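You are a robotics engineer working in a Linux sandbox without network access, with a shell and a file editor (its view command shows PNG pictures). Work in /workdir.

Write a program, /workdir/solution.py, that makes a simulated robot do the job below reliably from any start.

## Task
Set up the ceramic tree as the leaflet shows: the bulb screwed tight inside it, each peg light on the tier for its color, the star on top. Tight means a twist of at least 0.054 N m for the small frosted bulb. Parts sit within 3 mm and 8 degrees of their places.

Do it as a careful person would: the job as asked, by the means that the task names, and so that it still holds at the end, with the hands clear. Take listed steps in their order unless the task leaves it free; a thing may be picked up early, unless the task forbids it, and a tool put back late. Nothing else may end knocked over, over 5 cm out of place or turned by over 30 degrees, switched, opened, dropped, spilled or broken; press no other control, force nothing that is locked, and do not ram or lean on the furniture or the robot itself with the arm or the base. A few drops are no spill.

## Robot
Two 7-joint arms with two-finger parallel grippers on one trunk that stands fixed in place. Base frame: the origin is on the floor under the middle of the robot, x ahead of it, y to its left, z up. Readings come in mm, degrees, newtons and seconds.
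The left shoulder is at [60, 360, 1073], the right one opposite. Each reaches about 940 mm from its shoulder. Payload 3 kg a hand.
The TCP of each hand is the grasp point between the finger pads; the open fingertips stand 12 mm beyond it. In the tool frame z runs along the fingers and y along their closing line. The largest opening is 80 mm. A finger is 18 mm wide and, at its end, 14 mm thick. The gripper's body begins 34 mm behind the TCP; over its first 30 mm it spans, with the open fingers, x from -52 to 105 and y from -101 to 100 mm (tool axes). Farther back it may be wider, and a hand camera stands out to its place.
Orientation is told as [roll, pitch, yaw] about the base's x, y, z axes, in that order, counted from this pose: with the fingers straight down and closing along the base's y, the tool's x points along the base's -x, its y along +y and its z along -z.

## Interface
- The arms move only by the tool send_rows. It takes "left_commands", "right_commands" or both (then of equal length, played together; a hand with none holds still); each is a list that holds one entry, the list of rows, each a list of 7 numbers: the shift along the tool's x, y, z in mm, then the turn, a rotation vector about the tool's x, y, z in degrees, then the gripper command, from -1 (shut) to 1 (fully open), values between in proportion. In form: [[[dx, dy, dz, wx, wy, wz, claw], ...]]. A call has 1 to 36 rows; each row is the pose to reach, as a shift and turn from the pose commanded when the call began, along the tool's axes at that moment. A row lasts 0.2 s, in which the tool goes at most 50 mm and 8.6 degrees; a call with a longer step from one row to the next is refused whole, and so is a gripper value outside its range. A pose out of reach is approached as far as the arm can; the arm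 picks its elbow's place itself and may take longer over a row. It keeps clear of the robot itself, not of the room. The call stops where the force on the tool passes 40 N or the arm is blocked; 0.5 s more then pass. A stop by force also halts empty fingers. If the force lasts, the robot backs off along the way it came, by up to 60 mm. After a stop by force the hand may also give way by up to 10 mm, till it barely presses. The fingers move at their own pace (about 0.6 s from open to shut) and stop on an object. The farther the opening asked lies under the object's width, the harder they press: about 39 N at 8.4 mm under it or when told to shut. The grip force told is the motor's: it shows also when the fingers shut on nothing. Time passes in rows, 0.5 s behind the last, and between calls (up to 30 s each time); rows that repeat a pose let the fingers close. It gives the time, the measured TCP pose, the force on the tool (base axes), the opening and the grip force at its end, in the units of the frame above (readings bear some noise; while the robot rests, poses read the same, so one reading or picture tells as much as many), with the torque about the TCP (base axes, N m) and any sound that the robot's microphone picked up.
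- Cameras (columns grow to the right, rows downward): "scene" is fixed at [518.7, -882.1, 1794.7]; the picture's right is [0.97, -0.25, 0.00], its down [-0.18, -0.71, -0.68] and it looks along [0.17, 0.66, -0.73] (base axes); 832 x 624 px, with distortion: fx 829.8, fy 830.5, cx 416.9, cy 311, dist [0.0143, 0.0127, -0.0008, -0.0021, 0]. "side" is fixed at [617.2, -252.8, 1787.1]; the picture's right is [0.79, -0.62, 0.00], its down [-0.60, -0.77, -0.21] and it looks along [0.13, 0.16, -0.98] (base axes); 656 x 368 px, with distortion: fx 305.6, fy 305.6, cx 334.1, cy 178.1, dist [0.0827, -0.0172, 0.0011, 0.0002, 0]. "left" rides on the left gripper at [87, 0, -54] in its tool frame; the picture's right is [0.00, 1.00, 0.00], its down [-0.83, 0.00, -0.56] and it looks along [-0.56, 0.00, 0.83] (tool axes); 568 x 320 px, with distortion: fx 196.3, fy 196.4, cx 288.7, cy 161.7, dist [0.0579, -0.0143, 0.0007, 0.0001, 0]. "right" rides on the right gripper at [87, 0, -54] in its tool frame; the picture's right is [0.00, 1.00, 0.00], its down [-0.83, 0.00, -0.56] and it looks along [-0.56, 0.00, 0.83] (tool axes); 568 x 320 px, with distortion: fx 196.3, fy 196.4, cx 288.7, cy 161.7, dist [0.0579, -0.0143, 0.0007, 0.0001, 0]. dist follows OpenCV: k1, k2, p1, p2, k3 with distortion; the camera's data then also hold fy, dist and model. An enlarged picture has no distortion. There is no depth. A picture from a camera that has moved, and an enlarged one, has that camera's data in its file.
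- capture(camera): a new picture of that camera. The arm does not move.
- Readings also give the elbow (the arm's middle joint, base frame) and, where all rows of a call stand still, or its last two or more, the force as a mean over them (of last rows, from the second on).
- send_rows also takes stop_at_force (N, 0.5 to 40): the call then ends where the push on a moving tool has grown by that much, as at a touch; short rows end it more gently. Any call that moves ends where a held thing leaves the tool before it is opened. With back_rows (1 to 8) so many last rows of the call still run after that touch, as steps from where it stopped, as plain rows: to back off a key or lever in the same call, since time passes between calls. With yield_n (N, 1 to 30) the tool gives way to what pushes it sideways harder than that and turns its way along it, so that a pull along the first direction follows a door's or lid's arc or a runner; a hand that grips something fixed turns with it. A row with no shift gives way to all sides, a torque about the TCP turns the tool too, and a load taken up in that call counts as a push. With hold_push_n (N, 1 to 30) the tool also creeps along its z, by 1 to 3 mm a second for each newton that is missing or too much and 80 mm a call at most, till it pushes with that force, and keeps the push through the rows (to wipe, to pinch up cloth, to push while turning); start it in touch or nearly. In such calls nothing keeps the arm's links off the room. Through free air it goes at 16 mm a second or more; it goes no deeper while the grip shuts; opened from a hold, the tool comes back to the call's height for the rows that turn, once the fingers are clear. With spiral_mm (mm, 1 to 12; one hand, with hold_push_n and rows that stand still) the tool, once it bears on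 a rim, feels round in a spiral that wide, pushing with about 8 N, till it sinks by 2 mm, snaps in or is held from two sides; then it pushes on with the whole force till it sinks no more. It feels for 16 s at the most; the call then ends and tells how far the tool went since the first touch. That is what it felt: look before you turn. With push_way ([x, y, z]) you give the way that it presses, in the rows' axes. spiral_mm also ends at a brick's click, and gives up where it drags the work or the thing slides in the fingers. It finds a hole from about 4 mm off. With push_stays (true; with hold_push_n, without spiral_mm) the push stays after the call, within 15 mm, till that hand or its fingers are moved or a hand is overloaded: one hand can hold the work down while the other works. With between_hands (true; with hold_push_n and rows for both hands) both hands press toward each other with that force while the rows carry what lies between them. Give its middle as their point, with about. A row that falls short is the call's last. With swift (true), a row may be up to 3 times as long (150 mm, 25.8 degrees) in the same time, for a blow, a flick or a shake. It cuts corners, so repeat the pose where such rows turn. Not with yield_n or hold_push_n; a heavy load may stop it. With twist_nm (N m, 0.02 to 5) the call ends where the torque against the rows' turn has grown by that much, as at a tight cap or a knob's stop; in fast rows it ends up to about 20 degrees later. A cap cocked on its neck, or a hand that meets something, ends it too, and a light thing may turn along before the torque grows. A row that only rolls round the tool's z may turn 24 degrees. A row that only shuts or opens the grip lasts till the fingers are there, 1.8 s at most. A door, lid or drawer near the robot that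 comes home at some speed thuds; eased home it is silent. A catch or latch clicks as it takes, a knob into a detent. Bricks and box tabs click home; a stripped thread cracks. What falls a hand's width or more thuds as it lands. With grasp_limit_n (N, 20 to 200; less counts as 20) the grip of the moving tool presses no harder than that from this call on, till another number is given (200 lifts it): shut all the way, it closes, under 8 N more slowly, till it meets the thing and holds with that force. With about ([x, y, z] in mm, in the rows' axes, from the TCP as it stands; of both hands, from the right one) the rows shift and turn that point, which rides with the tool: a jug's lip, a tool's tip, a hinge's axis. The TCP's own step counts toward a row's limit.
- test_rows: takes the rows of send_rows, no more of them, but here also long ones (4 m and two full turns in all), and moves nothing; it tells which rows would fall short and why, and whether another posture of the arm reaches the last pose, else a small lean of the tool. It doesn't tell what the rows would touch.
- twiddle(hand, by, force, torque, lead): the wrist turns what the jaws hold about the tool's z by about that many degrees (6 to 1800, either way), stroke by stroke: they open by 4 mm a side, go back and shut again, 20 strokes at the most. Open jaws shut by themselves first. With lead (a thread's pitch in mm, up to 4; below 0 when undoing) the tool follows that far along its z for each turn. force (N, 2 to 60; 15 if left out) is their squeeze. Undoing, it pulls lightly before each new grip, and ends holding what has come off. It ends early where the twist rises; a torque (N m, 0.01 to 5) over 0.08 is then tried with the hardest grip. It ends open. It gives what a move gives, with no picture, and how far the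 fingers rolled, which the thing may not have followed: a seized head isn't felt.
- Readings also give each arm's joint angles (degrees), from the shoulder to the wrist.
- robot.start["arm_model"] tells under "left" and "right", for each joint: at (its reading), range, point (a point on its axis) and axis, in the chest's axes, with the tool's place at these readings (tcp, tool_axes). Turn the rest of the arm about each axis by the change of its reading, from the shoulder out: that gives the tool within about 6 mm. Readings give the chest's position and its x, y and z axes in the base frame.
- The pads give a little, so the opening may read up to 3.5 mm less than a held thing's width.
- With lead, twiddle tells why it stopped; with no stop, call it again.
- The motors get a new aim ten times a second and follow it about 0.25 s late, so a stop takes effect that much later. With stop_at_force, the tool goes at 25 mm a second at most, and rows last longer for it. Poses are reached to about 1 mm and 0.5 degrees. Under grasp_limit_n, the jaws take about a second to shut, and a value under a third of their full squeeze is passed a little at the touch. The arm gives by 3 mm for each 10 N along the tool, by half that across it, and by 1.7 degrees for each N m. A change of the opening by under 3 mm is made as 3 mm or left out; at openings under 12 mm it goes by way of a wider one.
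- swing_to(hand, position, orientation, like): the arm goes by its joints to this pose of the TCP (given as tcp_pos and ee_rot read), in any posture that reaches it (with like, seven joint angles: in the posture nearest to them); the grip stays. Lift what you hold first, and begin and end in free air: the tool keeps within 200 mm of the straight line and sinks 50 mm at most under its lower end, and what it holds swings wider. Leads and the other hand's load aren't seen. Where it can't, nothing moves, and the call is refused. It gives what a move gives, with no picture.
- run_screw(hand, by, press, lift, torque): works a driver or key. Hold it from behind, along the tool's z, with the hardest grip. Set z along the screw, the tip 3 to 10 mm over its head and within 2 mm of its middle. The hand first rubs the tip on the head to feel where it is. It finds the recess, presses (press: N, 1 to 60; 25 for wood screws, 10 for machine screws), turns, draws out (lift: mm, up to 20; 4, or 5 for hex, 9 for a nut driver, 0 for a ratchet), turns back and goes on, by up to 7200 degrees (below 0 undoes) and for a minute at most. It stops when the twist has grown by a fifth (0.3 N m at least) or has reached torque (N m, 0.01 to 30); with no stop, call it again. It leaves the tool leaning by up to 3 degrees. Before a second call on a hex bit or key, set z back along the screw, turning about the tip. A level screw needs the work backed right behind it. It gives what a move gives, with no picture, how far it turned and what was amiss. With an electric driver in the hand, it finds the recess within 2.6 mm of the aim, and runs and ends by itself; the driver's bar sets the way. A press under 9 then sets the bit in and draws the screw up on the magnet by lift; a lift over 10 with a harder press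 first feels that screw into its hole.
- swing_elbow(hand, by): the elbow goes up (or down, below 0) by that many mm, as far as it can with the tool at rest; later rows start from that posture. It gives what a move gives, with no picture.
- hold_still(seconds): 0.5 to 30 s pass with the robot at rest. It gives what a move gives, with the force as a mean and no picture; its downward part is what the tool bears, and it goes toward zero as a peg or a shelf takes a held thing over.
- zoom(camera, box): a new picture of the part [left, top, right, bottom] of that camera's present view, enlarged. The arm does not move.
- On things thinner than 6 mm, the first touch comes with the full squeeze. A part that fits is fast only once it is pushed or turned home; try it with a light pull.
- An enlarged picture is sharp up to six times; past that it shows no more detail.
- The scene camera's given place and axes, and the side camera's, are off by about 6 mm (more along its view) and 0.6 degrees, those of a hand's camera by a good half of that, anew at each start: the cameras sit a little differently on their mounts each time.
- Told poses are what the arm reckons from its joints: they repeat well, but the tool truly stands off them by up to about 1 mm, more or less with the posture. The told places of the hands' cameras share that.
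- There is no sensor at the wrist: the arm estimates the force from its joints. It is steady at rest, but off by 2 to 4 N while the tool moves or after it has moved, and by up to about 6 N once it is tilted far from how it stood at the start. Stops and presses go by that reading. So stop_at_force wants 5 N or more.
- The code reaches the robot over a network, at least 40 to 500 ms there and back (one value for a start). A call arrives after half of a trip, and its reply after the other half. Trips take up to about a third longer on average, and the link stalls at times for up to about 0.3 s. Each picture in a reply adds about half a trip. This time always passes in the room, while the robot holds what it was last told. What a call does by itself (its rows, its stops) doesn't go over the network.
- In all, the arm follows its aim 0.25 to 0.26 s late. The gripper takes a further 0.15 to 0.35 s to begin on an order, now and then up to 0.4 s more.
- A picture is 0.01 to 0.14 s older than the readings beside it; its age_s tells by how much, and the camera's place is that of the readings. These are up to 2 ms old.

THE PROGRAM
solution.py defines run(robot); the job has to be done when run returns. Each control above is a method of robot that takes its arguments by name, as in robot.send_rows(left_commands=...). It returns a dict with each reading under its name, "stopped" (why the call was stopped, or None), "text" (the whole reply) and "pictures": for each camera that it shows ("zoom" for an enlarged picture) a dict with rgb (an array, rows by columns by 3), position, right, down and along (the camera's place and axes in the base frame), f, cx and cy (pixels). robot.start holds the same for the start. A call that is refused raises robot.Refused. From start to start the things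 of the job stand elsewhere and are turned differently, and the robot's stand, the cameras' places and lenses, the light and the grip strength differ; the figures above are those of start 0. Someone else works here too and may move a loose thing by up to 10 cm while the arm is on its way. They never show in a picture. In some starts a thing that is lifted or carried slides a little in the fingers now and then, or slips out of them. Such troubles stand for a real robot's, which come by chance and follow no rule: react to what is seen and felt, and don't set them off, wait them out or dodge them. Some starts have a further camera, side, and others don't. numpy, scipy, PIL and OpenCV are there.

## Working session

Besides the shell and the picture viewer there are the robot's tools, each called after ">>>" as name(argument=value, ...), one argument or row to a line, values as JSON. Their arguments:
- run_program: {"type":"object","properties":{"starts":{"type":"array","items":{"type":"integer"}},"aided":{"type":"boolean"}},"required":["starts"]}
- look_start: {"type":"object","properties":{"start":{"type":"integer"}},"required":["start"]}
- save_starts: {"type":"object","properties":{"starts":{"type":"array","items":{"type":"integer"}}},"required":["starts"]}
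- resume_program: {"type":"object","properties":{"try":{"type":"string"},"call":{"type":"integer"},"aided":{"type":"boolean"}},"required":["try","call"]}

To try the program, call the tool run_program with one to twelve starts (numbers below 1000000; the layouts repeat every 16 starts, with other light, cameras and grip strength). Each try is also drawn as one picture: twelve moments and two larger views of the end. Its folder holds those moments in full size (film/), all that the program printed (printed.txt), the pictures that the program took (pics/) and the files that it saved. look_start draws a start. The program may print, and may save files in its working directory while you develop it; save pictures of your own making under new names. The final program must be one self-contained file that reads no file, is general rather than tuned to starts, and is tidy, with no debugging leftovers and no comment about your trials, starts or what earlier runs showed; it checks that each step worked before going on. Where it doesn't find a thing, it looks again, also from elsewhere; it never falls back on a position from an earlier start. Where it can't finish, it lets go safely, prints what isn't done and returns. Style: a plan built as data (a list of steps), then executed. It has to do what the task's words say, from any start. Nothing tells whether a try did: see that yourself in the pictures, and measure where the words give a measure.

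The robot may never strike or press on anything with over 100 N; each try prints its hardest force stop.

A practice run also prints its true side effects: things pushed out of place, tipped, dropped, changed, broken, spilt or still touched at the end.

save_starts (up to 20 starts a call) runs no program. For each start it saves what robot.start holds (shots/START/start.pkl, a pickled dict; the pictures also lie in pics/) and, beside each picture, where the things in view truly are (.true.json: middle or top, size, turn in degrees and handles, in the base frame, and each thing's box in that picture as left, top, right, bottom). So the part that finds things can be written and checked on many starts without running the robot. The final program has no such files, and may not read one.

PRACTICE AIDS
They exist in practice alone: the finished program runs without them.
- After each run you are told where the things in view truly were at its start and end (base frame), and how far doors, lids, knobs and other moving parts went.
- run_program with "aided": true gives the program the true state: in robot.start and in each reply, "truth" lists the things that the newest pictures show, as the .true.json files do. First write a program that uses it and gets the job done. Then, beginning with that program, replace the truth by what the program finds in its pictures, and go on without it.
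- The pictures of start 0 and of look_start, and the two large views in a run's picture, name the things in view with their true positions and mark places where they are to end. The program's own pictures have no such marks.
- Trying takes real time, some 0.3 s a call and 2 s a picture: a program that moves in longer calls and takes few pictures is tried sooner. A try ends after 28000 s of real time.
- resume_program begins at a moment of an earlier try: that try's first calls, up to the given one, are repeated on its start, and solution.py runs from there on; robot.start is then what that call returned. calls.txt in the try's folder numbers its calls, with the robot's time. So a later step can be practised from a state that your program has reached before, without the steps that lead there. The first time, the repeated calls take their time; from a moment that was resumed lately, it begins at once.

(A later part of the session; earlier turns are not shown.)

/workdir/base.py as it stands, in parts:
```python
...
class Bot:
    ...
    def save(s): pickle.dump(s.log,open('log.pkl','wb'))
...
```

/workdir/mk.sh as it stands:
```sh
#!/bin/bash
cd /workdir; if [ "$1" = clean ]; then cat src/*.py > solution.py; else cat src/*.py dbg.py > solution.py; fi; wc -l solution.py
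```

>>> resume_program(
  try="024_start2032",
  call=139,
)

```text
start 2032: the program ran to its end; ended at 423 s after 17 calls; force stops 0; side effects: none; picture: runs/025_start2032/film.png
truly, at the start (base frame, mm): white tree stand middle [854.0, 13.0, 774.0], turned 37.0 degrees; green ceramic tree middle [774.0, 255.0, 857.0], turned -95.0 degrees; red peg light middle [592.0, -281.0, 769.0], turned 43.0 degrees; red peg light middle [748.0, -351.0, 769.0], turned -145.0 degrees; red peg light middle [851.0, -75.0, 756.0], turned -147.0 degrees; red peg light middle [719.0, -204.0, 780.0], turned 178.0 degrees; red peg light middle [840.0, -322.0, 769.0], turned 21.0 degrees; yellow peg light middle [587.0, -190.0, 769.0], turned 150.0 degrees; yellow peg light middle [769.0, -206.0, 780.0], turned 178.0 degrees; yellow peg light middle [681.0, -65.0, 769.0], turned -172.0 degrees; yellow peg light middle [717.0, -254.0, 780.0], turned 178.0 degrees; blue peg light middle [661.0, -21.0, 769.0], turned 113.0 degrees; blue peg light middle [573.0, -105.0, 756.0], turned -122.0 degrees; blue peg light middle [767.0, -256.0, 780.0], turned 178.0 degrees; gold tree star middle [622.0, 222.0, 791.0], turned -95.0 degrees; small frosted bulb middle [637.0, 363.0, 770.0], turned 170.0 degrees
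truly, at the end (base frame, mm): white tree stand middle [670.0, 52.0, 774.0], turned -59.0 degrees; green ceramic tree middle [774.0, 255.0, 857.0], turned -95.0 degrees; red peg light middle [592.0, -281.0, 769.0], turned 43.0 degrees; red peg light middle [748.0, -351.0, 769.0], turned -145.0 degrees; red peg light middle [851.0, -75.0, 756.0], turned -147.0 degrees; red peg light middle [719.0, -204.0, 780.0], turned 178.0 degrees; red peg light middle [840.0, -322.0, 769.0], turned 21.0 degrees; yellow peg light middle [587.0, -190.0, 769.0], turned 150.0 degrees; yellow peg light middle [769.0, -206.0, 780.0], turned 178.0 degrees; yellow peg light middle [681.0, -65.0, 769.0], turned -172.0 degrees; yellow peg light middle [717.0, -254.0, 780.0], turned 178.0 degrees; blue peg light middle [659.0, -359.0, 769.0], turned 84.0 degrees; blue peg light middle [573.0, -105.0, 756.0], turned -122.0 degrees; blue peg light middle [767.0, -256.0, 780.0], turned 178.0 degrees; gold tree star middle [622.0, 222.0, 791.0], turned -95.0 degrees; small frosted bulb middle [670.0, 52.0, 811.0], turned 5.0 degrees
right [850.0, -76.0, 769.0] [0.0, 30.0, -171.8] [-0.1, 1.0, 0.4] [-0.25, -0.19, 0.24] [11.2, 70.5, 12.3, 61.5, -38.5, 22.2, -143.3] None
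left [561.3, 150.5, 999.2] [0.1, -19.9, -29.7] [1.8, 0.5, 1.3] [-0.1, 0.25, 0.07] [18.2, -2.1, 4.5, 139.6, 6.4, 22.8, -12.4] None
left [560.2, 20.2, 880.3] [0.0, -29.9, -30.0] [0.8, -0.2, 0.3] [0.13, 0.08, -0.05] [41.1, 22.3, -8.1, 134.0, -8.2, -6.0, 12.9] None
right [850.0, -76.2, 767.8] [0.0, 30.0, -171.8] [-1.0, 1.1, 0.5] [-0.24, -0.16, 0.21] [11.3, 70.7, 12.3, 61.4, -38.5, 22.2, -143.3] None
right [849.5, -77.1, 768.0] [0.0, 30.0, -171.8] [-0.9, 1.7, 0.7] [-0.34, -0.16, 0.2] [11.2, 70.5, 12.2, 61.7, -38.6, 22.0, -143.2] None
right [850.0, -76.3, 766.8] [0.0, 30.0, -171.8] [-1.3, 1.3, 0.5] [-0.27, -0.2, 0.2] [11.3, 70.8, 12.2, 61.2, -38.5, 22.2, -143.3] None
right [851.2, -75.7, 766.7] [0.0, 30.0, -171.8] [-1.3, 0.8, 1.4] [-0.22, -0.14, 0.18] [11.3, 71.2, 12.4, 60.5, -38.4, 22.5, -143.6] None
right [851.1, -75.4, 765.5] [0.0, 30.0, -171.8] [-1.3, 1.1, 1.7] [-0.2, -0.09, 0.19] [11.3, 71.4, 12.4, 60.4, -38.4, 22.5, -143.6] None
right [851.0, -76.3, 765.7] [0.0, 30.0, -171.8] [-0.9, 1.6, 1.2] [-0.25, -0.12, 0.17] [11.3, 71.2, 12.3, 60.7, -38.4, 22.3, -143.5] None
right [851.8, -77.0, 765.5] [0.0, 30.0, -171.8] [-1.7, 2.1, 1.5] [-0.27, -0.2, 0.12] [11.2, 71.4, 12.4, 60.4, -38.4, 22.4, -143.7] None
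right [852.0, -75.8, 765.3] [0.0, 30.0, -171.8] [-1.2, 1.2, 3.6] [-0.24, -0.22, 0.16] [11.3, 71.6, 12.5, 60.0, -38.3, 22.6, -143.8] None
right [852.0, -75.8, 765.3] [0.0, 30.0, -171.8] [-2.1, 0.8, 5.7] [-0.24, -0.19, 0.16] [11.3, 71.6, 12.4, 60.0, -38.3, 22.5, -143.8] None
right [852.0, -75.8, 765.3] [0.0, 30.1, -171.8] [-3.6, 0.1, 8.7] [-0.27, -0.16, 0.16] [11.3, 71.7, 12.4, 60.0, -38.3, 22.5, -143.8] None
```

```bash
cd /workdir; rm -rf src_024; cp -r src src_024; ./mk.sh clean; python3 -c "import ast;ast.parse(open('solution.py').read())"; grep -nE "open\(|pickle|truth|print\(" solution.py
```

```text
2237 solution.py
2229:            print(f"Could not {step.name}: {trouble}.")
2237:    print(f"Not done: {'; '.join(left)}." if left else "The tree is set up.")
```

>>> run_program(
  starts=[3000,3001,3002,3003,3004,3005,3006,3007,3008,3009,3010,3011],
)

```text
start 3000: the program ran to its end; ended at 975 s after 483 calls; force stops 0; side effects: none; picture: runs/026_start3000/film.png
truly, at the start (base frame, mm): white tree stand middle [856.0, -1.0, 774.0], turned 4.0 degrees; green ceramic tree middle [775.0, 211.0, 857.0], turned -96.0 degrees; red peg light middle [614.0, -68.0, 769.0], turned 115.0 degrees; red peg light middle [768.0, -98.0, 769.0], turned 8.0 degrees; red peg light middle [640.0, -153.0, 769.0], turned -114.0 degrees; red peg light middle [730.0, -214.0, 780.0], turned -180.0 degrees; red peg light middle [726.0, -72.0, 769.0], turned 53.0 degrees; yellow peg light middle [580.0, -290.0, 769.0], turned -95.0 degrees; yellow peg light middle [780.0, -213.0, 780.0], turned -180.0 degrees; yellow peg light middle [647.0, -306.0, 769.0], turned -95.0 degrees; yellow peg light middle [730.0, -264.0, 780.0], turned -180.0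 degrees; blue peg light middle [552.0, -117.0, 769.0], turned 53.0 degrees; blue peg light middle [651.0, 22.0, 769.0], turned -177.0 degrees; blue peg light middle [780.0, -263.0, 780.0], turned -180.0 degrees; gold tree star middle [622.0, 181.0, 791.0], turned -96.0 degrees; small frosted bulb middle [649.0, 127.0, 770.0], turned 15.0 degrees
truly, at the end (base frame, mm): white tree stand middle [710.0, -1.0, 774.0], turned 38.0 degrees; green ceramic tree middle [711.0, -1.0, 882.0], turned 128.0 degrees; red peg light middle [683.0, 72.0, 830.0], turned -8.0 degrees; red peg light middle [632.0, -5.0, 830.0], turned -123.0 degrees; red peg light middle [775.0, -44.0, 830.0], turned 45.0 degrees; red peg light middle [689.0, -77.0, 830.0], turned 158.0 degrees; red peg light middle [771.0, 47.0, 830.0], turned -45.0 degrees; yellow peg light middle [768.0, -8.0, 876.0], turned 168.0 degrees; yellow peg light middle [703.0, -59.0, 876.0], turned 160.0 degrees; yellow peg light middle [717.0, 56.0, 876.0], turned 116.0 degrees; yellow peg light middle [652.0, 5.0, 876.0], turned 143.0 degrees; blue peg light middle [674.0, 13.0, 920.0], turned -57.0 degrees; blue peg light middle [741.0, 22.0, 920.0], turned 86.0 degrees; blue peg light middle [716.0, -40.0, 920.0], turned -171.0 degrees; gold tree star middle [710.0, -1.0, 999.0], turned -51.0 degrees; small frosted bulb middle [710.0, -1.0, 811.0], turned -176.0 degrees
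The tree is set up.

start 3001: the program ran to its end; ended at 1357 s after 634 calls; force stops 0; side effects: none; picture: runs/026_start3001/film.png
truly, at the start (base frame, mm): white tree stand middle [865.0, -87.0, 774.0], turned -93.0 degrees; green ceramic tree middle [781.0, 161.0, 857.0], turned 84.0 degrees; red peg light middle [746.0, -202.0, 769.0], turned -140.0 degrees; red peg light middle [758.0, -204.0, 756.0], turned -13.0 degrees; red peg light middle [623.0, -375.0, 769.0], turned 60.0 degrees; red peg light middle [725.0, -320.0, 780.0], turned 180.0 degrees; red peg light middle [610.0, -201.0, 769.0], turned 60.0 degrees; yellow peg light middle [682.0, -54.0, 769.0], turned 110.0 degrees; yellow peg light middle [775.0, -320.0, 780.0], turned 180.0 degrees; yellow peg light middle [644.0, -118.0, 769.0], turned -42.0 degrees; yellow peg light middle [725.0, -370.0, 780.0], turned 180.0 degrees; blue peg light middle [760.0, -20.0, 769.0], turned 69.0 degrees; blue peg light middle [558.0, -156.0, 769.0], turned -35.0 degrees; blue peg light middle [775.0, -370.0, 780.0], turned 180.0 degrees; gold tree star middle [664.0, 131.0, 791.0], turned -97.0 degrees; small frosted bulb middle [685.0, 346.0, 761.0], turned -108.0 degrees
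truly, at the end (base frame, mm): white tree stand middle [637.0, -6.0, 774.0], turned -89.0 degrees; green ceramic tree middle [639.0, -8.0, 882.0], turned 62.0 degrees; red peg light middle [604.0, 63.0, 830.0], turned 62.0 degrees; red peg light middle [694.0, 47.0, 830.0], turned 57.0 degrees; red peg light middle [706.0, -44.0, 830.0], turned 155.0 degrees; red peg light middle [560.0, -17.0, 830.0], turned 159.0 degrees; red peg light middle [624.0, -84.0, 830.0], turned 71.0 degrees; yellow peg light middle [582.0, -24.0, 876.0], turned 26.0 degrees; yellow peg light middle [693.0, 10.0, 876.0], turned 32.0 degrees; yellow peg light middle [621.0, 48.0, 876.0], turned -176.0 degrees; yellow peg light middle [654.0, -62.0, 876.0], turned -178.0 degrees; blue peg light middle [636.0, 32.0, 920.0], turned 86.0 degrees; blue peg light middle [604.0, -27.0, 920.0], turned -93.0 degrees; blue peg light middle [672.0, -26.0, 920.0], turned -144.0 degrees; gold tree star middle [637.0, -7.0, 999.0], turned -119.0 degrees; small frosted bulb middle [637.0, -6.0, 811.0], turned 139.0 degrees
Could not set the red pegs into their tier: the red part is not where it was.
Could not set the red pegs into their tier: the red part slipped out of the fingers.
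Could not look closely at the parts that lie: the red part is not where it was.
The tree is set up.

start 3002: the program ran to its end; ended at 1039 s after 502 calls; force stops 0; side effects: none; picture: runs/026_start3002/film.png
truly, at the start (base frame, mm): white tree stand middle [842.0, 88.0, 774.0], turned -177.0 degrees; green ceramic tree middle [758.0, 373.0, 857.0], turned -69.0 degrees; red peg light middle [619.0, 33.0, 769.0], turned 11.0 degrees; red peg light middle [584.0, -206.0, 769.0], turned -72.0 degrees; red peg light middle [607.0, -1.0, 769.0], turned 115.0 degrees; red peg light middle [715.0, -113.0, 780.0], turned 178.0 degrees; red peg light middle [565.0, 141.0, 769.0], turned 4.0 degrees; yellow peg light middle [622.0, -243.0, 769.0], turned 26.0 degrees; yellow peg light middle [765.0, -115.0, 780.0], turned 178.0 degrees; yellow peg light middle [679.0, 93.0, 769.0], turned -157.0 degrees; yellow peg light middle [713.0, -163.0, 780.0], turned 178.0 degrees; blue peg light middle [713.0, 35.0, 769.0], turned -58.0 degrees; blue peg light middle [565.0, 27.0, 769.0], turned 67.0 degrees; blue peg light middle [763.0, -165.0, 780.0], turned 178.0 degrees; gold tree star middle [680.0, 259.0, 791.0], turned -68.0 degrees; small frosted bulb middle [590.0, 360.0, 762.0], turned -164.0 degrees
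truly, at the end (base frame, mm): white tree stand middle [712.0, 102.0, 774.0], turned 157.0 degrees; green ceramic tree middle [712.0, 105.0, 882.0], turned 157.0 degrees; red peg light middle [653.0, 154.0, 830.0], turned -88.0 degrees; red peg light middle [646.0, 63.0, 830.0], turned -146.0 degrees; red peg light middle [742.0, 176.0, 830.0], turned -58.0 degrees; red peg light middle [730.0, 28.0, 830.0], turned -49.0 degrees; red peg light middle [790.0, 97.0, 830.0], turned -112.0 degrees; yellow peg light middle [734.0, 50.0, 876.0], turned 50.0 degrees; yellow peg light middle [690.0, 157.0, 876.0], turned 110.0 degrees; yellow peg light middle [659.0, 82.0, 876.0], turned -163.0 degrees; yellow peg light middle [765.0, 126.0, 876.0], turned 79.0 degrees; blue peg light middle [727.0, 140.0, 920.0], turned -65.0 degrees; blue peg light middle [673.0, 99.0, 920.0], turned 75.0 degrees; blue peg light middle [735.0, 73.0, 920.0], turned -159.0 degrees; gold tree star middle [712.0, 104.0, 999.0], turned -23.0 degrees; small frosted bulb middle [712.0, 102.0, 811.0], turned 139.0 degrees
Could not set the yellow pegs into their tier: the tree part did not go all the way down.
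The tree is set up.

start 3003: the program ran to its end; ended at 883 s after 468 calls; force stops 0; side effects: none; picture: runs/026_start3003/film.png
truly, at the start (base frame, mm): white tree stand middle [858.0, 59.0, 774.0], turned -91.0 degrees; green ceramic tree middle [772.0, 293.0, 857.0], turned -84.0 degrees; red peg light middle [734.0, -13.0, 769.0], turned 104.0 degrees; red peg light middle [627.0, -258.0, 769.0], turned -110.0 degrees; red peg light middle [679.0, -61.0, 769.0], turned 155.0 degrees; red peg light middle [725.0, -170.0, 780.0], turned 180.0 degrees; red peg light middle [570.0, 55.0, 769.0], turned -96.0 degrees; yellow peg light middle [822.0, -287.0, 769.0], turned -120.0 degrees; yellow peg light middle [775.0, -170.0, 780.0], turned 180.0 degrees; yellow peg light middle [718.0, -67.0, 769.0], turned -4.0 degrees; yellow peg light middle [725.0, -220.0, 780.0], turned 180.0 degrees; blue peg light middle [763.0, -37.0, 769.0], turned 38.0 degrees; blue peg light middle [804.0, -57.0, 769.0], turned 129.0 degrees; blue peg light middle [775.0, -220.0, 780.0], turned 180.0 degrees; gold tree star middle [628.0, 233.0, 791.0], turned -84.0 degrees; small frosted bulb middle [703.0, 96.0, 761.0], turned -50.0 degrees
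truly, at the end (base frame, mm): white tree stand middle [772.0, 92.0, 774.0], turned -165.0 degrees; green ceramic tree middle [773.0, 92.0, 882.0], turned 105.0 degrees; red peg light middle [776.0, 170.0, 830.0], turned -34.0 degrees; red peg light middle [699.0, 120.0, 830.0], turned -86.0 degrees; red peg light middle [847.0, 112.0, 830.0], turned 13.0 degrees; red peg light middle [723.0, 31.0, 830.0], turned -83.0 degrees; red peg light middle [815.0, 27.0, 830.0], turned 131.0 degrees; yellow peg light middle [801.0, 142.0, 876.0], turned 90.0 degrees; yellow peg light middle [743.0, 42.0, 876.0], turned -98.0 degrees; yellow peg light middle [822.0, 63.0, 876.0], turned 101.0 degrees; yellow peg light middle [722.0, 121.0, 876.0], turned 179.0 degrees; blue peg light middle [809.0, 102.0, 920.0], turned -166.0 degrees; blue peg light middle [744.0, 119.0, 920.0], turned 10.0 degrees; blue peg light middle [762.0, 54.0, 920.0], turned -166.0 degrees; gold tree star middle [772.0, 92.0, 999.0], turned -73.0 degrees; small frosted bulb middle [772.0, 92.0, 811.0], turned 122.0 degrees
The tree is set up.

start 3004: the program ran to its end; ended at 836 s after 441 calls; force stops 0; side effects: none; picture: runs/026_start3004/film.png
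truly, at the start (base frame, mm): white tree stand middle [829.0, 50.0, 774.0], turned -72.0 degrees; green ceramic tree middle [751.0, 294.0, 857.0], turned -112.0 degrees; red peg light middle [656.0, -67.0, 769.0], turned -98.0 degrees; red peg light middle [639.0, 77.0, 769.0], turned -30.0 degrees; red peg light middle [586.0, -156.0, 769.0], turned 67.0 degrees; red peg light middle [725.0, -170.0, 780.0], turned 180.0 degrees; red peg light middle [675.0, 101.0, 769.0], turned 8.0 degrees; yellow peg light middle [561.0, -126.0, 769.0], turned -128.0 degrees; yellow peg light middle [775.0, -170.0, 780.0], turned 180.0 degrees; yellow peg light middle [669.0, 28.0, 769.0], turned 88.0 degrees; yellow peg light middle [725.0, -220.0, 780.0], turned -180.0 degrees; blue peg light middle [676.0, -13.0, 769.0], turned -37.0 degrees; blue peg light middle [617.0, -78.0, 769.0], turned 139.0 degrees; blue peg light middle [775.0, -220.0, 780.0], turned -180.0 degrees; gold tree star middle [619.0, 298.0, 791.0], turned -110.0 degrees; small frosted bulb middle [593.0, 427.0, 761.0], turned 162.0 degrees
truly, at the end (base frame, mm): white tree stand middle [772.0, 71.0, 774.0], turned -105.0 degrees; green ceramic tree middle [771.0, 71.0, 882.0], turned -14.0 degrees; red peg light middle [831.0, 122.0, 830.0], turned 108.0 degrees; red peg light middle [752.0, -4.0, 830.0], turned 98.0 degrees; red peg light middle [742.0, 144.0, 830.0], turned 81.0 degrees; red peg light middle [693.0, 67.0, 830.0], turned -132.0 degrees; red peg light middle [837.0, 30.0, 830.0], turned 126.0 degrees; yellow peg light middle [821.0, 101.0, 876.0], turned -164.0 degrees; yellow peg light middle [800.0, 22.0, 876.0], turned -163.0 degrees; yellow peg light middle [721.0, 42.0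, 876.0], turned 133.0 degrees; yellow peg light middle [741.0, 121.0, 876.0], turned 159.0 degrees; blue peg light middle [743.0, 99.0, 920.0], turned -100.0 degrees; blue peg light middle [808.0, 82.0, 920.0], turned 64.0 degrees; blue peg light middle [761.0, 34.0, 920.0], turned 165.0 degrees; gold tree star middle [771.0, 72.0, 999.0], turned -13.0 degrees; small frosted bulb middle [772.0, 71.0, 811.0], turned -87.0 degrees
Could not set the stand within reach: the fingers missed the stand part.
The tree is set up.

start 3005: the program ran to its end; ended at 855 s after 470 calls; force stops 0; side effects: none; picture: runs/026_start3005/film.png
truly, at the start (base frame, mm): white tree stand middle [856.0, 62.0, 774.0], turned 0.0 degrees; green ceramic tree middle [748.0, 315.0, 857.0], turned -162.0 degrees; red peg light middle [650.0, 144.0, 769.0], turned 121.0 degrees; red peg light middle [710.0, -23.0, 769.0], turned 53.0 degrees; red peg light middle [676.0, -299.0, 769.0], turned 159.0 degrees; red peg light middle [733.0, -158.0, 780.0], turned -175.0 degrees; red peg light middle [608.0, -154.0, 769.0], turned -169.0 degrees; yellow peg light middle [660.0, 66.0, 769.0], turned -15.0 degrees; yellow peg light middle [783.0, -154.0, 780.0], turned -175.0 degrees; yellow peg light middle [717.0, 90.0, 769.0], turned -101.0 degrees; yellow peg light middle [737.0, -207.0, 780.0], turned -175.0 degrees; blue peg light middle [646.0, 22.0, 769.0], turned 150.0 degrees; blue peg light middle [669.0, -38.0, 769.0], turned -106.0 degrees; blue peg light middle [786.0, -203.0, 780.0], turned -175.0 degrees; gold tree star middle [608.0, 278.0, 791.0], turned -93.0 degrees; small frosted bulb middle [703.0, 171.0, 761.0], turned -174.0 degrees
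truly, at the end (base frame, mm): white tree stand middle [771.0, 82.0, 774.0], turned -35.0 degrees; green ceramic tree middle [771.0, 81.0, 882.0], turned -125.0 degrees; red peg light middle [710.0, 33.0, 830.0], turned -170.0 degrees; red peg light middle [798.0, 7.0, 830.0], turned 117.0 degrees; red peg light middle [850.0, 83.0, 830.0], turned -72.0 degrees; red peg light middle [708.0, 125.0, 830.0], turned -166.0 degrees; red peg light middle [794.0, 155.0, 830.0], turned 16.0 degrees; yellow peg light middle [829.0, 91.0, 876.0], turned 131.0 degrees; yellow peg light middle [762.0, 138.0, 876.0], turned 23.0 degrees; yellow peg light middle [783.0, 24.0, 876.0], turned 88.0 degrees; yellow peg light middle [715.0, 70.0, 876.0], turned 105.0 degrees; blue peg light middle [740.0, 103.0, 920.0], turned 41.0 degrees; blue peg light middle [807.0, 97.0, 920.0], turned 98.0 degrees; blue peg light middle [769.0, 42.0, 920.0], turned -165.0 degrees; gold tree star middle [772.0, 81.0, 999.0], turned -125.0 degrees; small frosted bulb middle [771.0, 82.0, 811.0], turned -151.0 degrees
The tree is set up.

start 3006: the program ran to its end; ended at 1152 s after 585 calls; force stops 0; side effects: none; picture: runs/026_start3006/film.png
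truly, at the start (base frame, mm): white tree stand middle [854.0, 27.0, 774.0], turned 89.0 degrees; green ceramic tree middle [738.0, 301.0, 857.0], turned 11.0 degrees; red peg light middle [898.0, -121.0, 769.0], turned -150.0 degrees; red peg light middle [708.0, 17.0, 769.0], turned -13.0 degrees; red peg light middle [716.0, -53.0, 769.0], turned -14.0 degrees; red peg light middle [725.0, -170.0, 780.0], turned 180.0 degrees; red peg light middle [758.0, 115.0, 769.0], turned -179.0 degrees; yellow peg light middle [701.0, 85.0, 769.0], turned 36.0 degrees; yellow peg light middle [775.0, -170.0, 780.0], turned 180.0 degrees; yellow peg light middle [826.0, 128.0, 769.0], turned 84.0 degrees; yellow peg light middle [725.0, -220.0, 780.0], turned 180.0 degrees; blue peg light middle [568.0, 55.0, 769.0], turned 44.0 degrees; blue peg light middle [674.0, -48.0, 769.0], turned 168.0 degrees; blue peg light middle [775.0, -220.0, 780.0], turned 180.0 degrees; gold tree star middle [601.0, 223.0, 791.0], turned -91.0 degrees; small frosted bulb middle [592.0, 97.0, 761.0], turned -114.0 degrees
truly, at the end (base frame, mm): white tree stand middle [701.0, 62.0, 774.0], turned -21.0 degrees; green ceramic tree middle [699.0, 64.0, 882.0], turned -111.0 degrees; red peg light middle [651.0, 3.0, 830.0], turned -97.0 degrees; red peg light middle [775.0, 84.0, 830.0], turned -111.0 degrees; red peg light middle [704.0, 141.0, 830.0], turned 111.0 degrees; red peg light middle [743.0, -2.0, 830.0], turned -14.0 degrees; red peg light middle [627.0, 91.0, 830.0], turned 130.0 degrees; yellow peg light middle [676.0, 116.0, 876.0], turned -30.0 degrees; yellow peg light middle [647.0, 40.0, 876.0], turned 137.0 degrees; yellow peg light middle [724.0, 11.0, 876.0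], turned 153.0 degrees; yellow peg light middle [753.0, 87.0, 876.0], turned 62.0 degrees; blue peg light middle [730.0, 88.0, 920.0], turned -112.0 degrees; blue peg light middle [664.0, 78.0, 920.0], turned 86.0 degrees; blue peg light middle [706.0, 25.0, 920.0], turned -135.0 degrees; gold tree star middle [700.0, 63.0, 999.0], turned -111.0 degrees; small frosted bulb middle [701.0, 62.0, 811.0], turned 92.0 degrees
Could not set the blue pegs into their tier: the blue part slipped out of the fingers.
The tree is set up.

start 3007: the program ran to its end; ended at 1001 s after 531 calls; force stops 0; side effects: none; picture: runs/026_start3007/film.png
truly, at the start (base frame, mm): white tree stand middle [863.0, 14.0, 774.0], turned 144.0 degrees; green ceramic tree middle [763.0, 254.0, 857.0], turned -83.0 degrees; red peg light middle [579.0, 75.0, 769.0], turned -168.0 degrees; red peg light middle [740.0, 49.0, 769.0], turned 25.0 degrees; red peg light middle [672.0, -93.0, 769.0], turned 73.0 degrees; red peg light middle [725.0, -220.0, 780.0], turned 180.0 degrees; red peg light middle [640.0, -78.0, 756.0], turned -152.0 degrees; yellow peg light middle [706.0, 40.0, 769.0], turned 6.0 degrees; yellow peg light middle [775.0, -220.0, 780.0], turned 180.0 degrees; yellow peg light middle [679.0, -57.0, 769.0], turned -83.0 degrees; yellow peg light middle [725.0, -270.0, 780.0], turned 180.0 degrees; blue peg light middle [651.0, -56.0, 769.0], turned -47.0 degrees; blue peg light middle [776.0, -118.0, 769.0], turned -57.0 degrees; blue peg light middle [775.0, -270.0, 780.0], turned 180.0 degrees; gold tree star middle [621.0, 193.0, 791.0], turned -83.0 degrees; small frosted bulb middle [567.0, 237.0, 761.0], turned 156.0 degrees
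truly, at the end (base frame, mm): white tree stand middle [722.0, 54.0, 774.0], turned 68.0 degrees; green ceramic tree middle [724.0, 54.0, 882.0], turned 128.0 degrees; red peg light middle [784.0, 102.0, 830.0], turned 68.0 degrees; red peg light middle [695.0, 126.0, 830.0], turned -66.0 degrees; red peg light middle [645.0, 50.0, 830.0], turned 1.0 degrees; red peg light middle [788.0, 10.0, 830.0], turned 26.0 degrees; red peg light middle [702.0, -22.0, 830.0], turned -140.0 degrees; yellow peg light middle [716.0, -4.0, 876.0], turned 127.0 degrees; yellow peg light middle [780.0, 47.0, 876.0], turned -38.0 degrees; yellow peg light middle [730.0, 111.0, 876.0], turned 121.0 degrees; yellow peg light middle [665.0, 60.0, 876.0], turned 77.0 degrees; blue peg light middle [753.0, 77.0, 920.0], turned -160.0 degrees; blue peg light middle [686.0, 68.0, 920.0], turned -154.0 degrees; blue peg light middle [728.0, 15.0, 920.0], turned 160.0 degrees; gold tree star middle [723.0, 53.0, 999.0], turned -52.0 degrees; small frosted bulb middle [722.0, 54.0, 811.0], turned 119.0 degrees
The tree is set up.

start 3008: the program ran to its end; ended at 1133 s after 504 calls; force stops 0; side effects: none; picture: runs/026_start3008/film.png
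truly, at the start (base frame, mm): white tree stand middle [854.0, 13.0, 774.0], turned 37.0 degrees; green ceramic tree middle [774.0, 255.0, 857.0], turned -95.0 degrees; red peg light middle [592.0, -281.0, 769.0], turned 43.0 degrees; red peg light middle [748.0, -351.0, 769.0], turned -145.0 degrees; red peg light middle [851.0, -75.0, 756.0], turned -147.0 degrees; red peg light middle [719.0, -204.0, 780.0], turned 178.0 degrees; red peg light middle [840.0, -322.0, 769.0], turned 21.0 degrees; yellow peg light middle [587.0, -190.0, 769.0], turned 150.0 degrees; yellow peg light middle [769.0, -206.0, 780.0], turned 178.0 degrees; yellow peg light middle [681.0, -65.0, 769.0], turned -172.0 degrees; yellow peg light middle [717.0, -254.0, 780.0], turned 178.0 degrees; blue peg light middle [661.0, -21.0, 769.0], turned 113.0 degrees; blue peg light middle [573.0, -105.0, 756.0], turned -122.0 degrees; blue peg light middle [767.0, -256.0, 780.0], turned 178.0 degrees; gold tree star middle [622.0, 222.0, 791.0], turned -95.0 degrees; small frosted bulb middle [637.0, 363.0, 770.0], turned 170.0 degrees
truly, at the end (base frame, mm): white tree stand middle [670.0, 53.0, 774.0], turned -74.0 degrees; green ceramic tree middle [671.0, 52.0, 882.0], turned 16.0 degrees; red peg light middle [606.0, 9.0, 830.0], turned 152.0 degrees; red peg light middle [697.0, 126.0, 830.0], turned 8.0 degrees; red peg light middle [609.0, 100.0, 830.0], turned -39.0 degrees; red peg light middle [748.0, 50.0, 830.0], turned -42.0 degrees; red peg light middle [692.0, -22.0, 830.0], turned 96.0 degrees; yellow peg light middle [619.0, 81.0, 876.0], turned 17.0 degrees; yellow peg light middle [721.0, 25.0, 876.0], turned -7.0 degrees; yellow peg light middle [698.0, 103.0,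 876.0], turned 23.0 degrees; yellow peg light middle [642.0, 2.0, 876.0], turned 149.0 degrees; blue peg light middle [681.0, 15.0, 920.0], turned 115.0 degrees; blue peg light middle [633.0, 62.0, 920.0], turned -158.0 degrees; blue peg light middle [697.0, 81.0, 920.0], turned 55.0 degrees; gold tree star middle [670.0, 53.0, 999.0], turned -163.0 degrees; small frosted bulb middle [670.0, 53.0, 811.0], turned -122.0 degrees
The tree is set up.

start 3009: the program ran to its end; ended at 1443 s after 756 calls; force stops 1, the hardest at 40 N; side effects: none; picture: runs/026_start3009/film.png
truly, at the start (base frame, mm): white tree stand middle [822.0, -43.0, 774.0], turned -84.0 degrees; green ceramic tree middle [735.0, 166.0, 857.0], turned 4.0 degrees; red peg light middle [617.0, -314.0, 769.0], turned -92.0 degrees; red peg light middle [649.0, -37.0, 769.0], turned -86.0 degrees; red peg light middle [571.0, -127.0, 769.0], turned 128.0 degrees; red peg light middle [725.0, -220.0, 780.0], turned 180.0 degrees; red peg light middle [741.0, -367.0, 769.0], turned -122.0 degrees; yellow peg light middle [617.0, -218.0, 769.0], turned -130.0 degrees; yellow peg light middle [775.0, -220.0, 780.0], turned 180.0 degrees; yellow peg light middle [836.0, -315.0, 769.0], turned 54.0 degrees; yellow peg light middle [725.0, -270.0, 780.0], turned -180.0 degrees; blue peg light middle [644.0, -8.0, 769.0], turned 164.0 degrees; blue peg light middle [658.0, -91.0, 769.0], turned 94.0 degrees; blue peg light middle [775.0, -270.0, 780.0], turned -180.0 degrees; gold tree star middle [601.0, 177.0, 791.0], turned -92.0 degrees; small frosted bulb middle [612.0, 344.0, 762.0], turned 52.0 degrees
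truly, at the end (base frame, mm): white tree stand middle [645.0, 18.0, 774.0], turned -113.0 degrees; green ceramic tree middle [645.0, 17.0, 882.0], turned 38.0 degrees; red peg light middle [600.0, -47.0, 830.0], turned -91.0 degrees; red peg light middle [569.0, 40.0, 830.0], turned -80.0 degrees; red peg light middle [692.0, -44.0, 830.0], turned 180.0 degrees; red peg light middle [718.0, 44.0, 830.0], turned -84.0 degrees; red peg light middle [642.0, 96.0, 830.0], turned 60.0 degrees; yellow peg light middle [637.0, -40.0, 876.0], turned -57.0 degrees; yellow peg light middle [652.0, 75.0, 876.0], turned -4.0 degrees; yellow peg light middle [702.0, 11.0, 876.0], turned 139.0 degrees; yellow peg light middle [587.0, 26.0, 876.0], turned 95.0 degrees; blue peg light middle [668.0, -13.0, 920.0], turned 69.0 degrees; blue peg light middle [659.0, 54.0, 920.0], turned -89.0 degrees; blue peg light middle [606.0, 12.0, 920.0], turned 48.0 degrees; gold tree star middle [644.0, 18.0, 999.0], turned -142.0 degrees; small frosted bulb middle [645.0, 18.0, 811.0], turned -177.0 degrees
Could not set the stand within reach: the blue part slipped out of the fingers.
Could not set the stand within reach: the fingers missed the yellow part.
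Could not set the yellow pegs into their tier: the yellow part slipped out of the fingers.
Could not set the yellow pegs into their tier: the yellow part does not go into its hole.
Could not set the blue pegs into their tier: the blue part is not in its seat.
Could not set the blue pegs into their tier: there is no free way.
Could not find the parts: there is no free way.
The tree is set up.

start 3010: the program ran to its end; ended at 1029 s after 471 calls; force stops 0; side effects: none; picture: runs/026_start3010/film.png
truly, at the start (base frame, mm): white tree stand middle [873.0, 47.0, 774.0], turned -17.0 degrees; green ceramic tree middle [745.0, 286.0, 857.0], turned -78.0 degrees; red peg light middle [836.0, -261.0, 769.0], turned 83.0 degrees; red peg light middle [764.0, -17.0, 769.0], turned -102.0 degrees; red peg light middle [577.0, -229.0, 769.0], turned 66.0 degrees; red peg light middle [746.0, -168.0, 780.0], turned -179.0 degrees; red peg light middle [616.0, 2.0, 769.0], turned -13.0 degrees; yellow peg light middle [616.0, -153.0, 769.0], turned 53.0 degrees; yellow peg light middle [796.0, -167.0, 780.0], turned -179.0 degrees; yellow peg light middle [663.0, -55.0, 756.0], turned 6.0 degrees; yellow peg light middle [747.0, -218.0, 780.0], turned -179.0 degrees; blue peg light middle [598.0, -82.0, 769.0], turned 178.0 degrees; blue peg light middle [600.0, 117.0, 769.0], turned -108.0 degrees; blue peg light middle [797.0, -217.0, 780.0], turned -179.0 degrees; gold tree star middle [627.0, 239.0, 791.0], turned -84.0 degrees; small frosted bulb middle [569.0, 188.0, 761.0], turned -118.0 degrees
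truly, at the end (base frame, mm): white tree stand middle [703.0, 74.0, 774.0], turned -17.0 degrees; green ceramic tree middle [703.0, 73.0, 882.0], turned 13.0 degrees; red peg light middle [644.0, 125.0, 830.0], turned -41.0 degrees; red peg light middle [781.0, 67.0, 830.0], turned -19.0 degrees; red peg light middle [636.0, 34.0, 830.0], turned -174.0 degrees; red peg light middle [734.0, 146.0, 830.0], turned -31.0 degrees; red peg light middle [721.0, -2.0, 830.0], turned 43.0 degrees; yellow peg light middle [654.0, 105.0, 876.0], turned -83.0 degrees; yellow peg light middle [734.0, 123.0, 876.0], turned 51.0 degrees; yellow peg light middle [673.0, 25.0, 876.0], turned -108.0 degrees; yellow peg light middle [752.0, 44.0, 876.0], turned -2.0 degrees; blue peg light middle [732.0, 101.0, 920.0], turned 60.0 degrees; blue peg light middle [666.0, 86.0, 920.0], turned -113.0 degrees; blue peg light middle [712.0, 36.0, 920.0], turned -166.0 degrees; gold tree star middle [703.0, 74.0, 999.0], turned 14.0 degrees; small frosted bulb middle [703.0, 74.0, 811.0], turned 175.0 degrees
The tree is set up.

start 3011: the program ran to its end; ended at 1120 s after 537 calls; force stops 0; side effects: none; picture: runs/026_start3011/film.png
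truly, at the start (base frame, mm): white tree stand middle [848.0, 74.0, 774.0], turned -133.0 degrees; green ceramic tree middle [782.0, 289.0, 857.0], turned -102.0 degrees; red peg light middle [647.0, -208.0, 769.0], turned 59.0 degrees; red peg light middle [819.0, -268.0, 769.0], turned 103.0 degrees; red peg light middle [656.0, 4.0, 769.0], turned -15.0 degrees; red peg light middle [725.0, -120.0, 780.0], turned 180.0 degrees; red peg light middle [645.0, -256.0, 769.0], turned -9.0 degrees; yellow peg light middle [719.0, 99.0, 769.0], turned 109.0 degrees; yellow peg light middle [775.0, -120.0, 780.0], turned 180.0 degrees; yellow peg light middle [562.0, 82.0, 769.0], turned 164.0 degrees; yellow peg light middle [725.0, -170.0, 780.0], turned -180.0 degrees; blue peg light middle [577.0, -110.0, 769.0], turned 147.0 degrees; blue peg light middle [603.0, 21.0, 769.0], turned -71.0 degrees; blue peg light middle [775.0, -170.0, 780.0], turned -180.0 degrees; gold tree star middle [619.0, 281.0, 791.0], turned -89.0 degrees; small frosted bulb middle [616.0, 197.0, 761.0], turned -66.0 degrees
truly, at the end (base frame, mm): white tree stand middle [715.0, 105.0, 774.0], turned 135.0 degrees; green ceramic tree middle [717.0, 105.0, 882.0], turned 135.0 degrees; red peg light middle [786.0, 69.0, 830.0], turned -57.0 degrees; red peg light middle [639.0, 92.0, 830.0], turned 95.0 degrees; red peg light middle [681.0, 174.0, 830.0], turned -142.0 degrees; red peg light middle [772.0, 159.0, 830.0], turned 69.0 degrees; red peg light middle [704.0, 27.0, 830.0], turned -17.0 degrees; yellow peg light middle [717.0, 162.0, 876.0], turned 116.0 degrees; yellow peg light middle [716.0, 47.0, 876.0], turned 166.0 degrees; yellow peg light middle [659.0, 105.0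, 876.0], turned 150.0 degrees; yellow peg light middle [774.0, 104.0, 876.0], turned 59.0 degrees; blue peg light middle [744.0, 132.0, 920.0], turned 87.0 degrees; blue peg light middle [679.0, 115.0, 920.0], turned -146.0 degrees; blue peg light middle [726.0, 67.0, 920.0], turned -165.0 degrees; gold tree star middle [716.0, 105.0, 999.0], turned -47.0 degrees; small frosted bulb middle [715.0, 105.0, 811.0], turned -57.0 degrees
Could not look closely at the parts that lie: the bulb part is not where it was.
Could not set the star on top: the star part is not in its seat.
The tree is set up.
```

```bash
cd /workdir; ls runs/026_start3009; head -5 runs/026_start3009/calls.txt; cat runs/026_start3009/printed.txt; ls runs/026_start3009/pics | head -5; ls runs/026_start3009/pics | wc -l; python3 - <<'EOF'
from PIL import Image
import glob
fs=sorted(glob.glob('runs/026_start*/film.png'))
W=Image.new('RGB',(4*400,3*400))
for k,f in enumerate(fs):
    im=Image.open(f); w,h=im.size
    W.paste(im.crop((120,640,420,940)).resize((400,400)),(k%4*400,k//4*400))
W.save('tmp/m.png')
EOF
```

```text
calls.txt
film
film.png
pics
printed.txt
solution.py
1 4.2 s send_rows
2 7.3 s send_rows
3 9.7 s send_rows
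4 9.8 s zoom
5 9.9 s zoom
Could not set the stand within reach: the blue part slipped out of the fingers.
Could not set the stand within reach: the fingers missed the yellow part.
Could not set the yellow pegs into their tier: the yellow part slipped out of the fingers.
Could not set the yellow pegs into their tier: the yellow part does not go into its hole.
Could not set the blue pegs into their tier: the blue part is not in its seat.
Could not set the blue pegs into their tier: there is no free way.
Could not find the parts: there is no free way.
The tree is set up.
000_left.json
000_left.png
000_right.json
000_right.png
000_scene.json
496
```

View /workdir/runs/026_start3009/film.png

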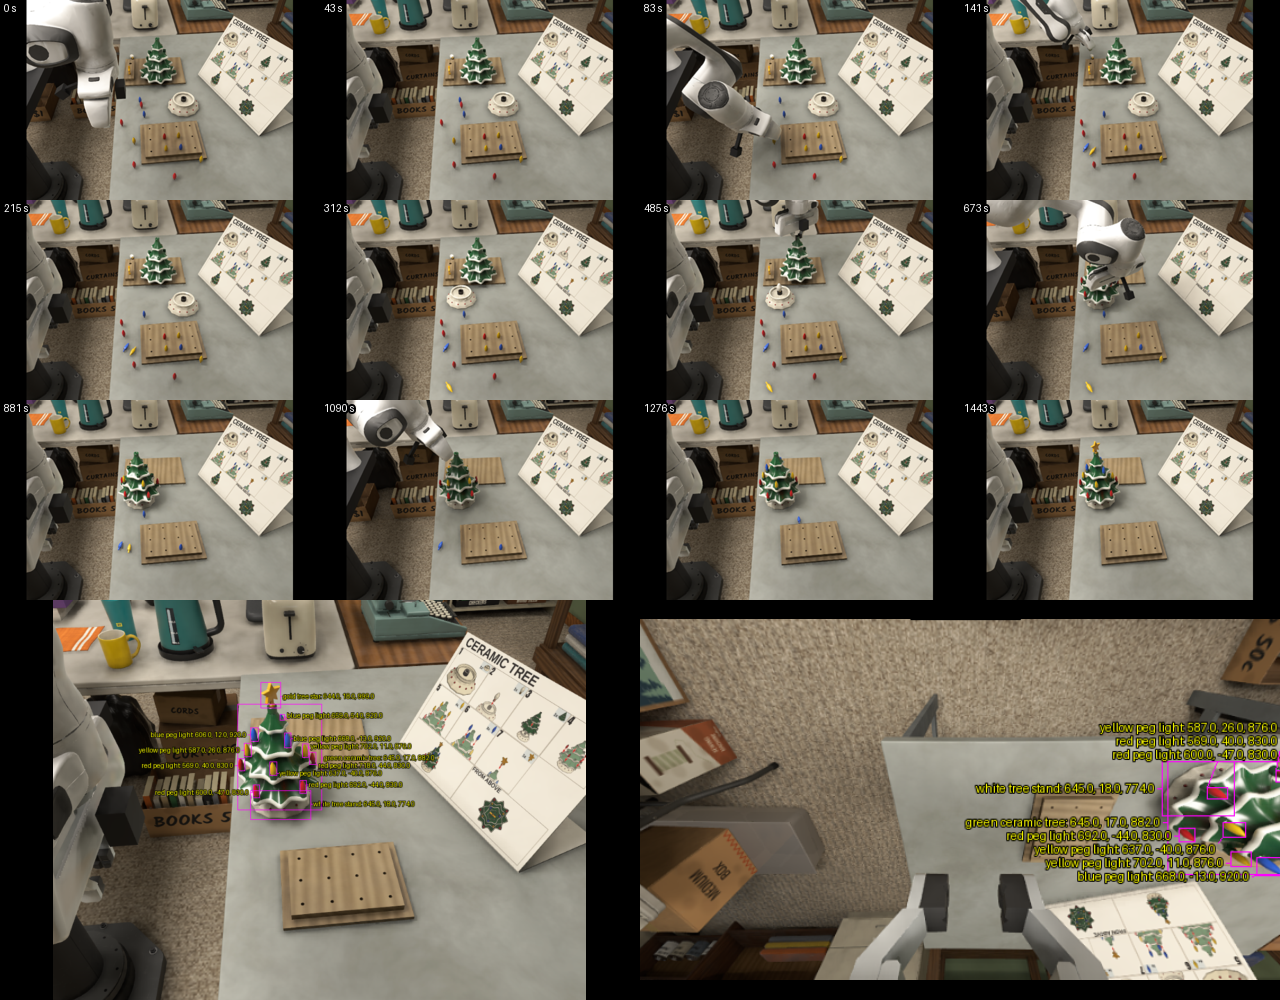

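View /workdir/tmp/m.png

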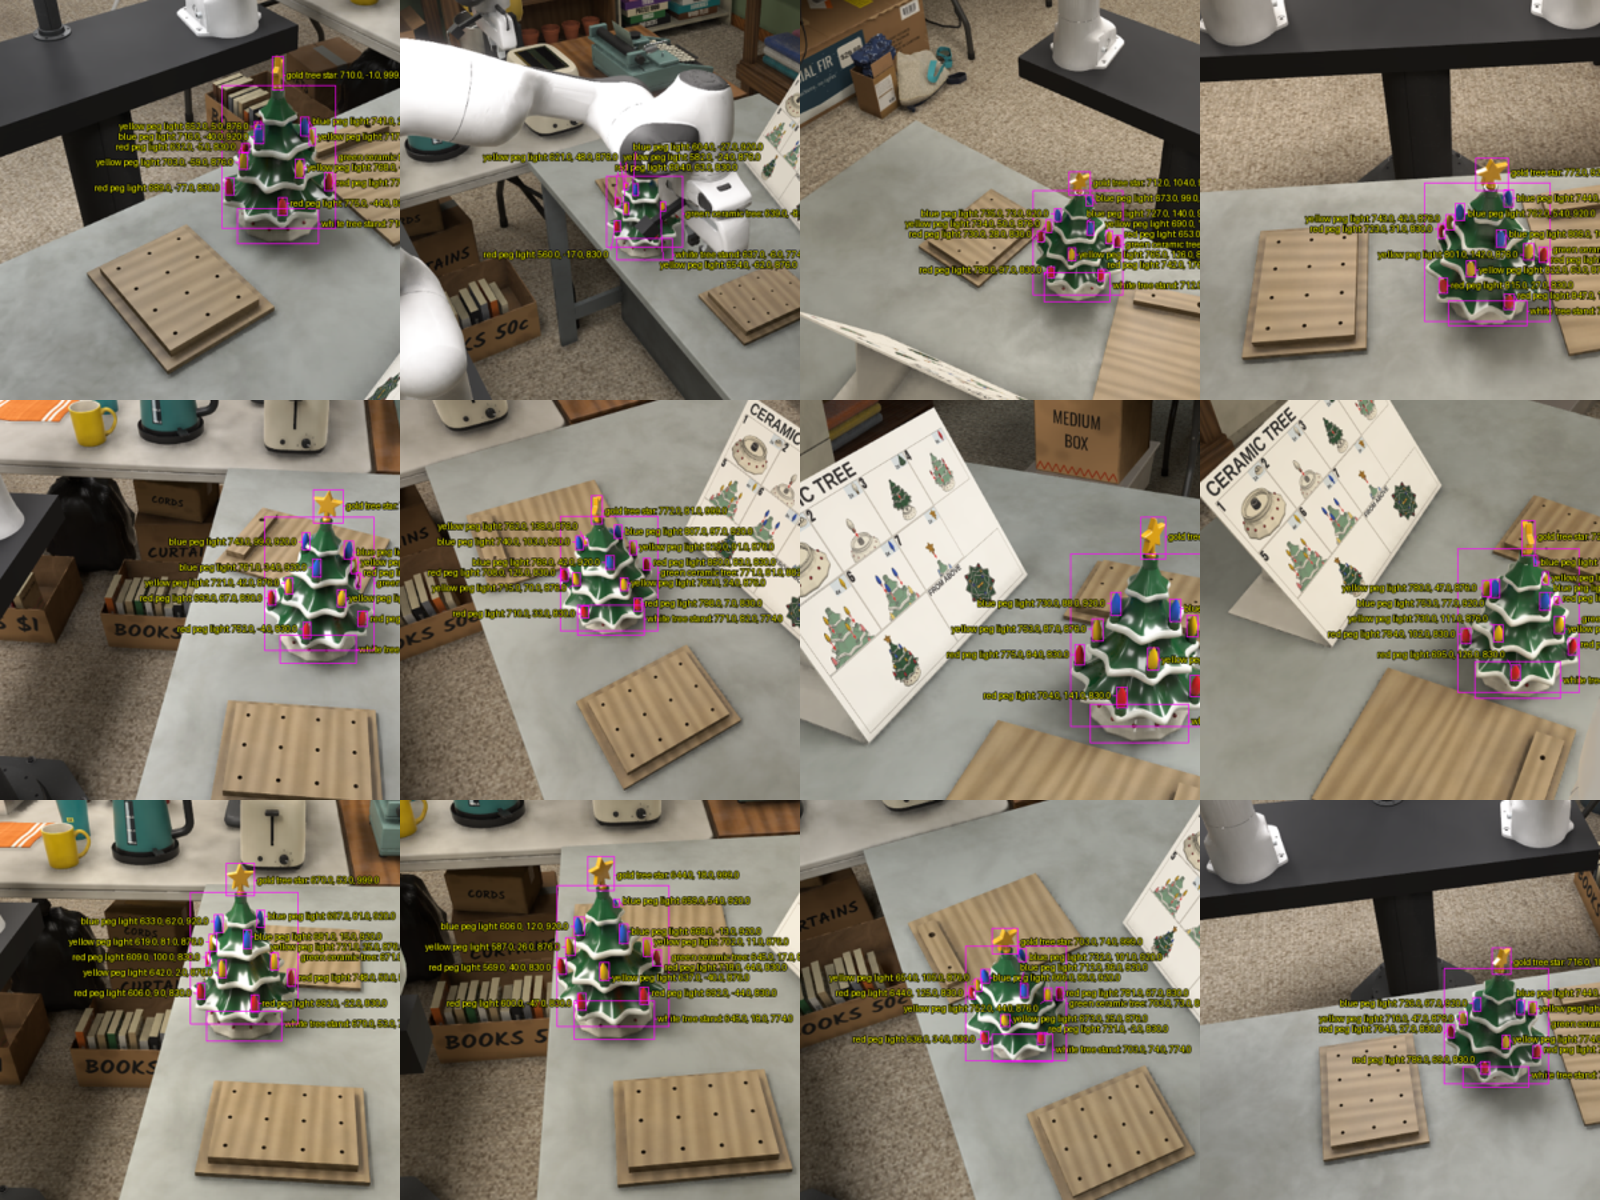

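```bash
cd /workdir; cp solution.py tmp/sol_026_clean.py; ./mk.sh
```

```text
2351 solution.py
```

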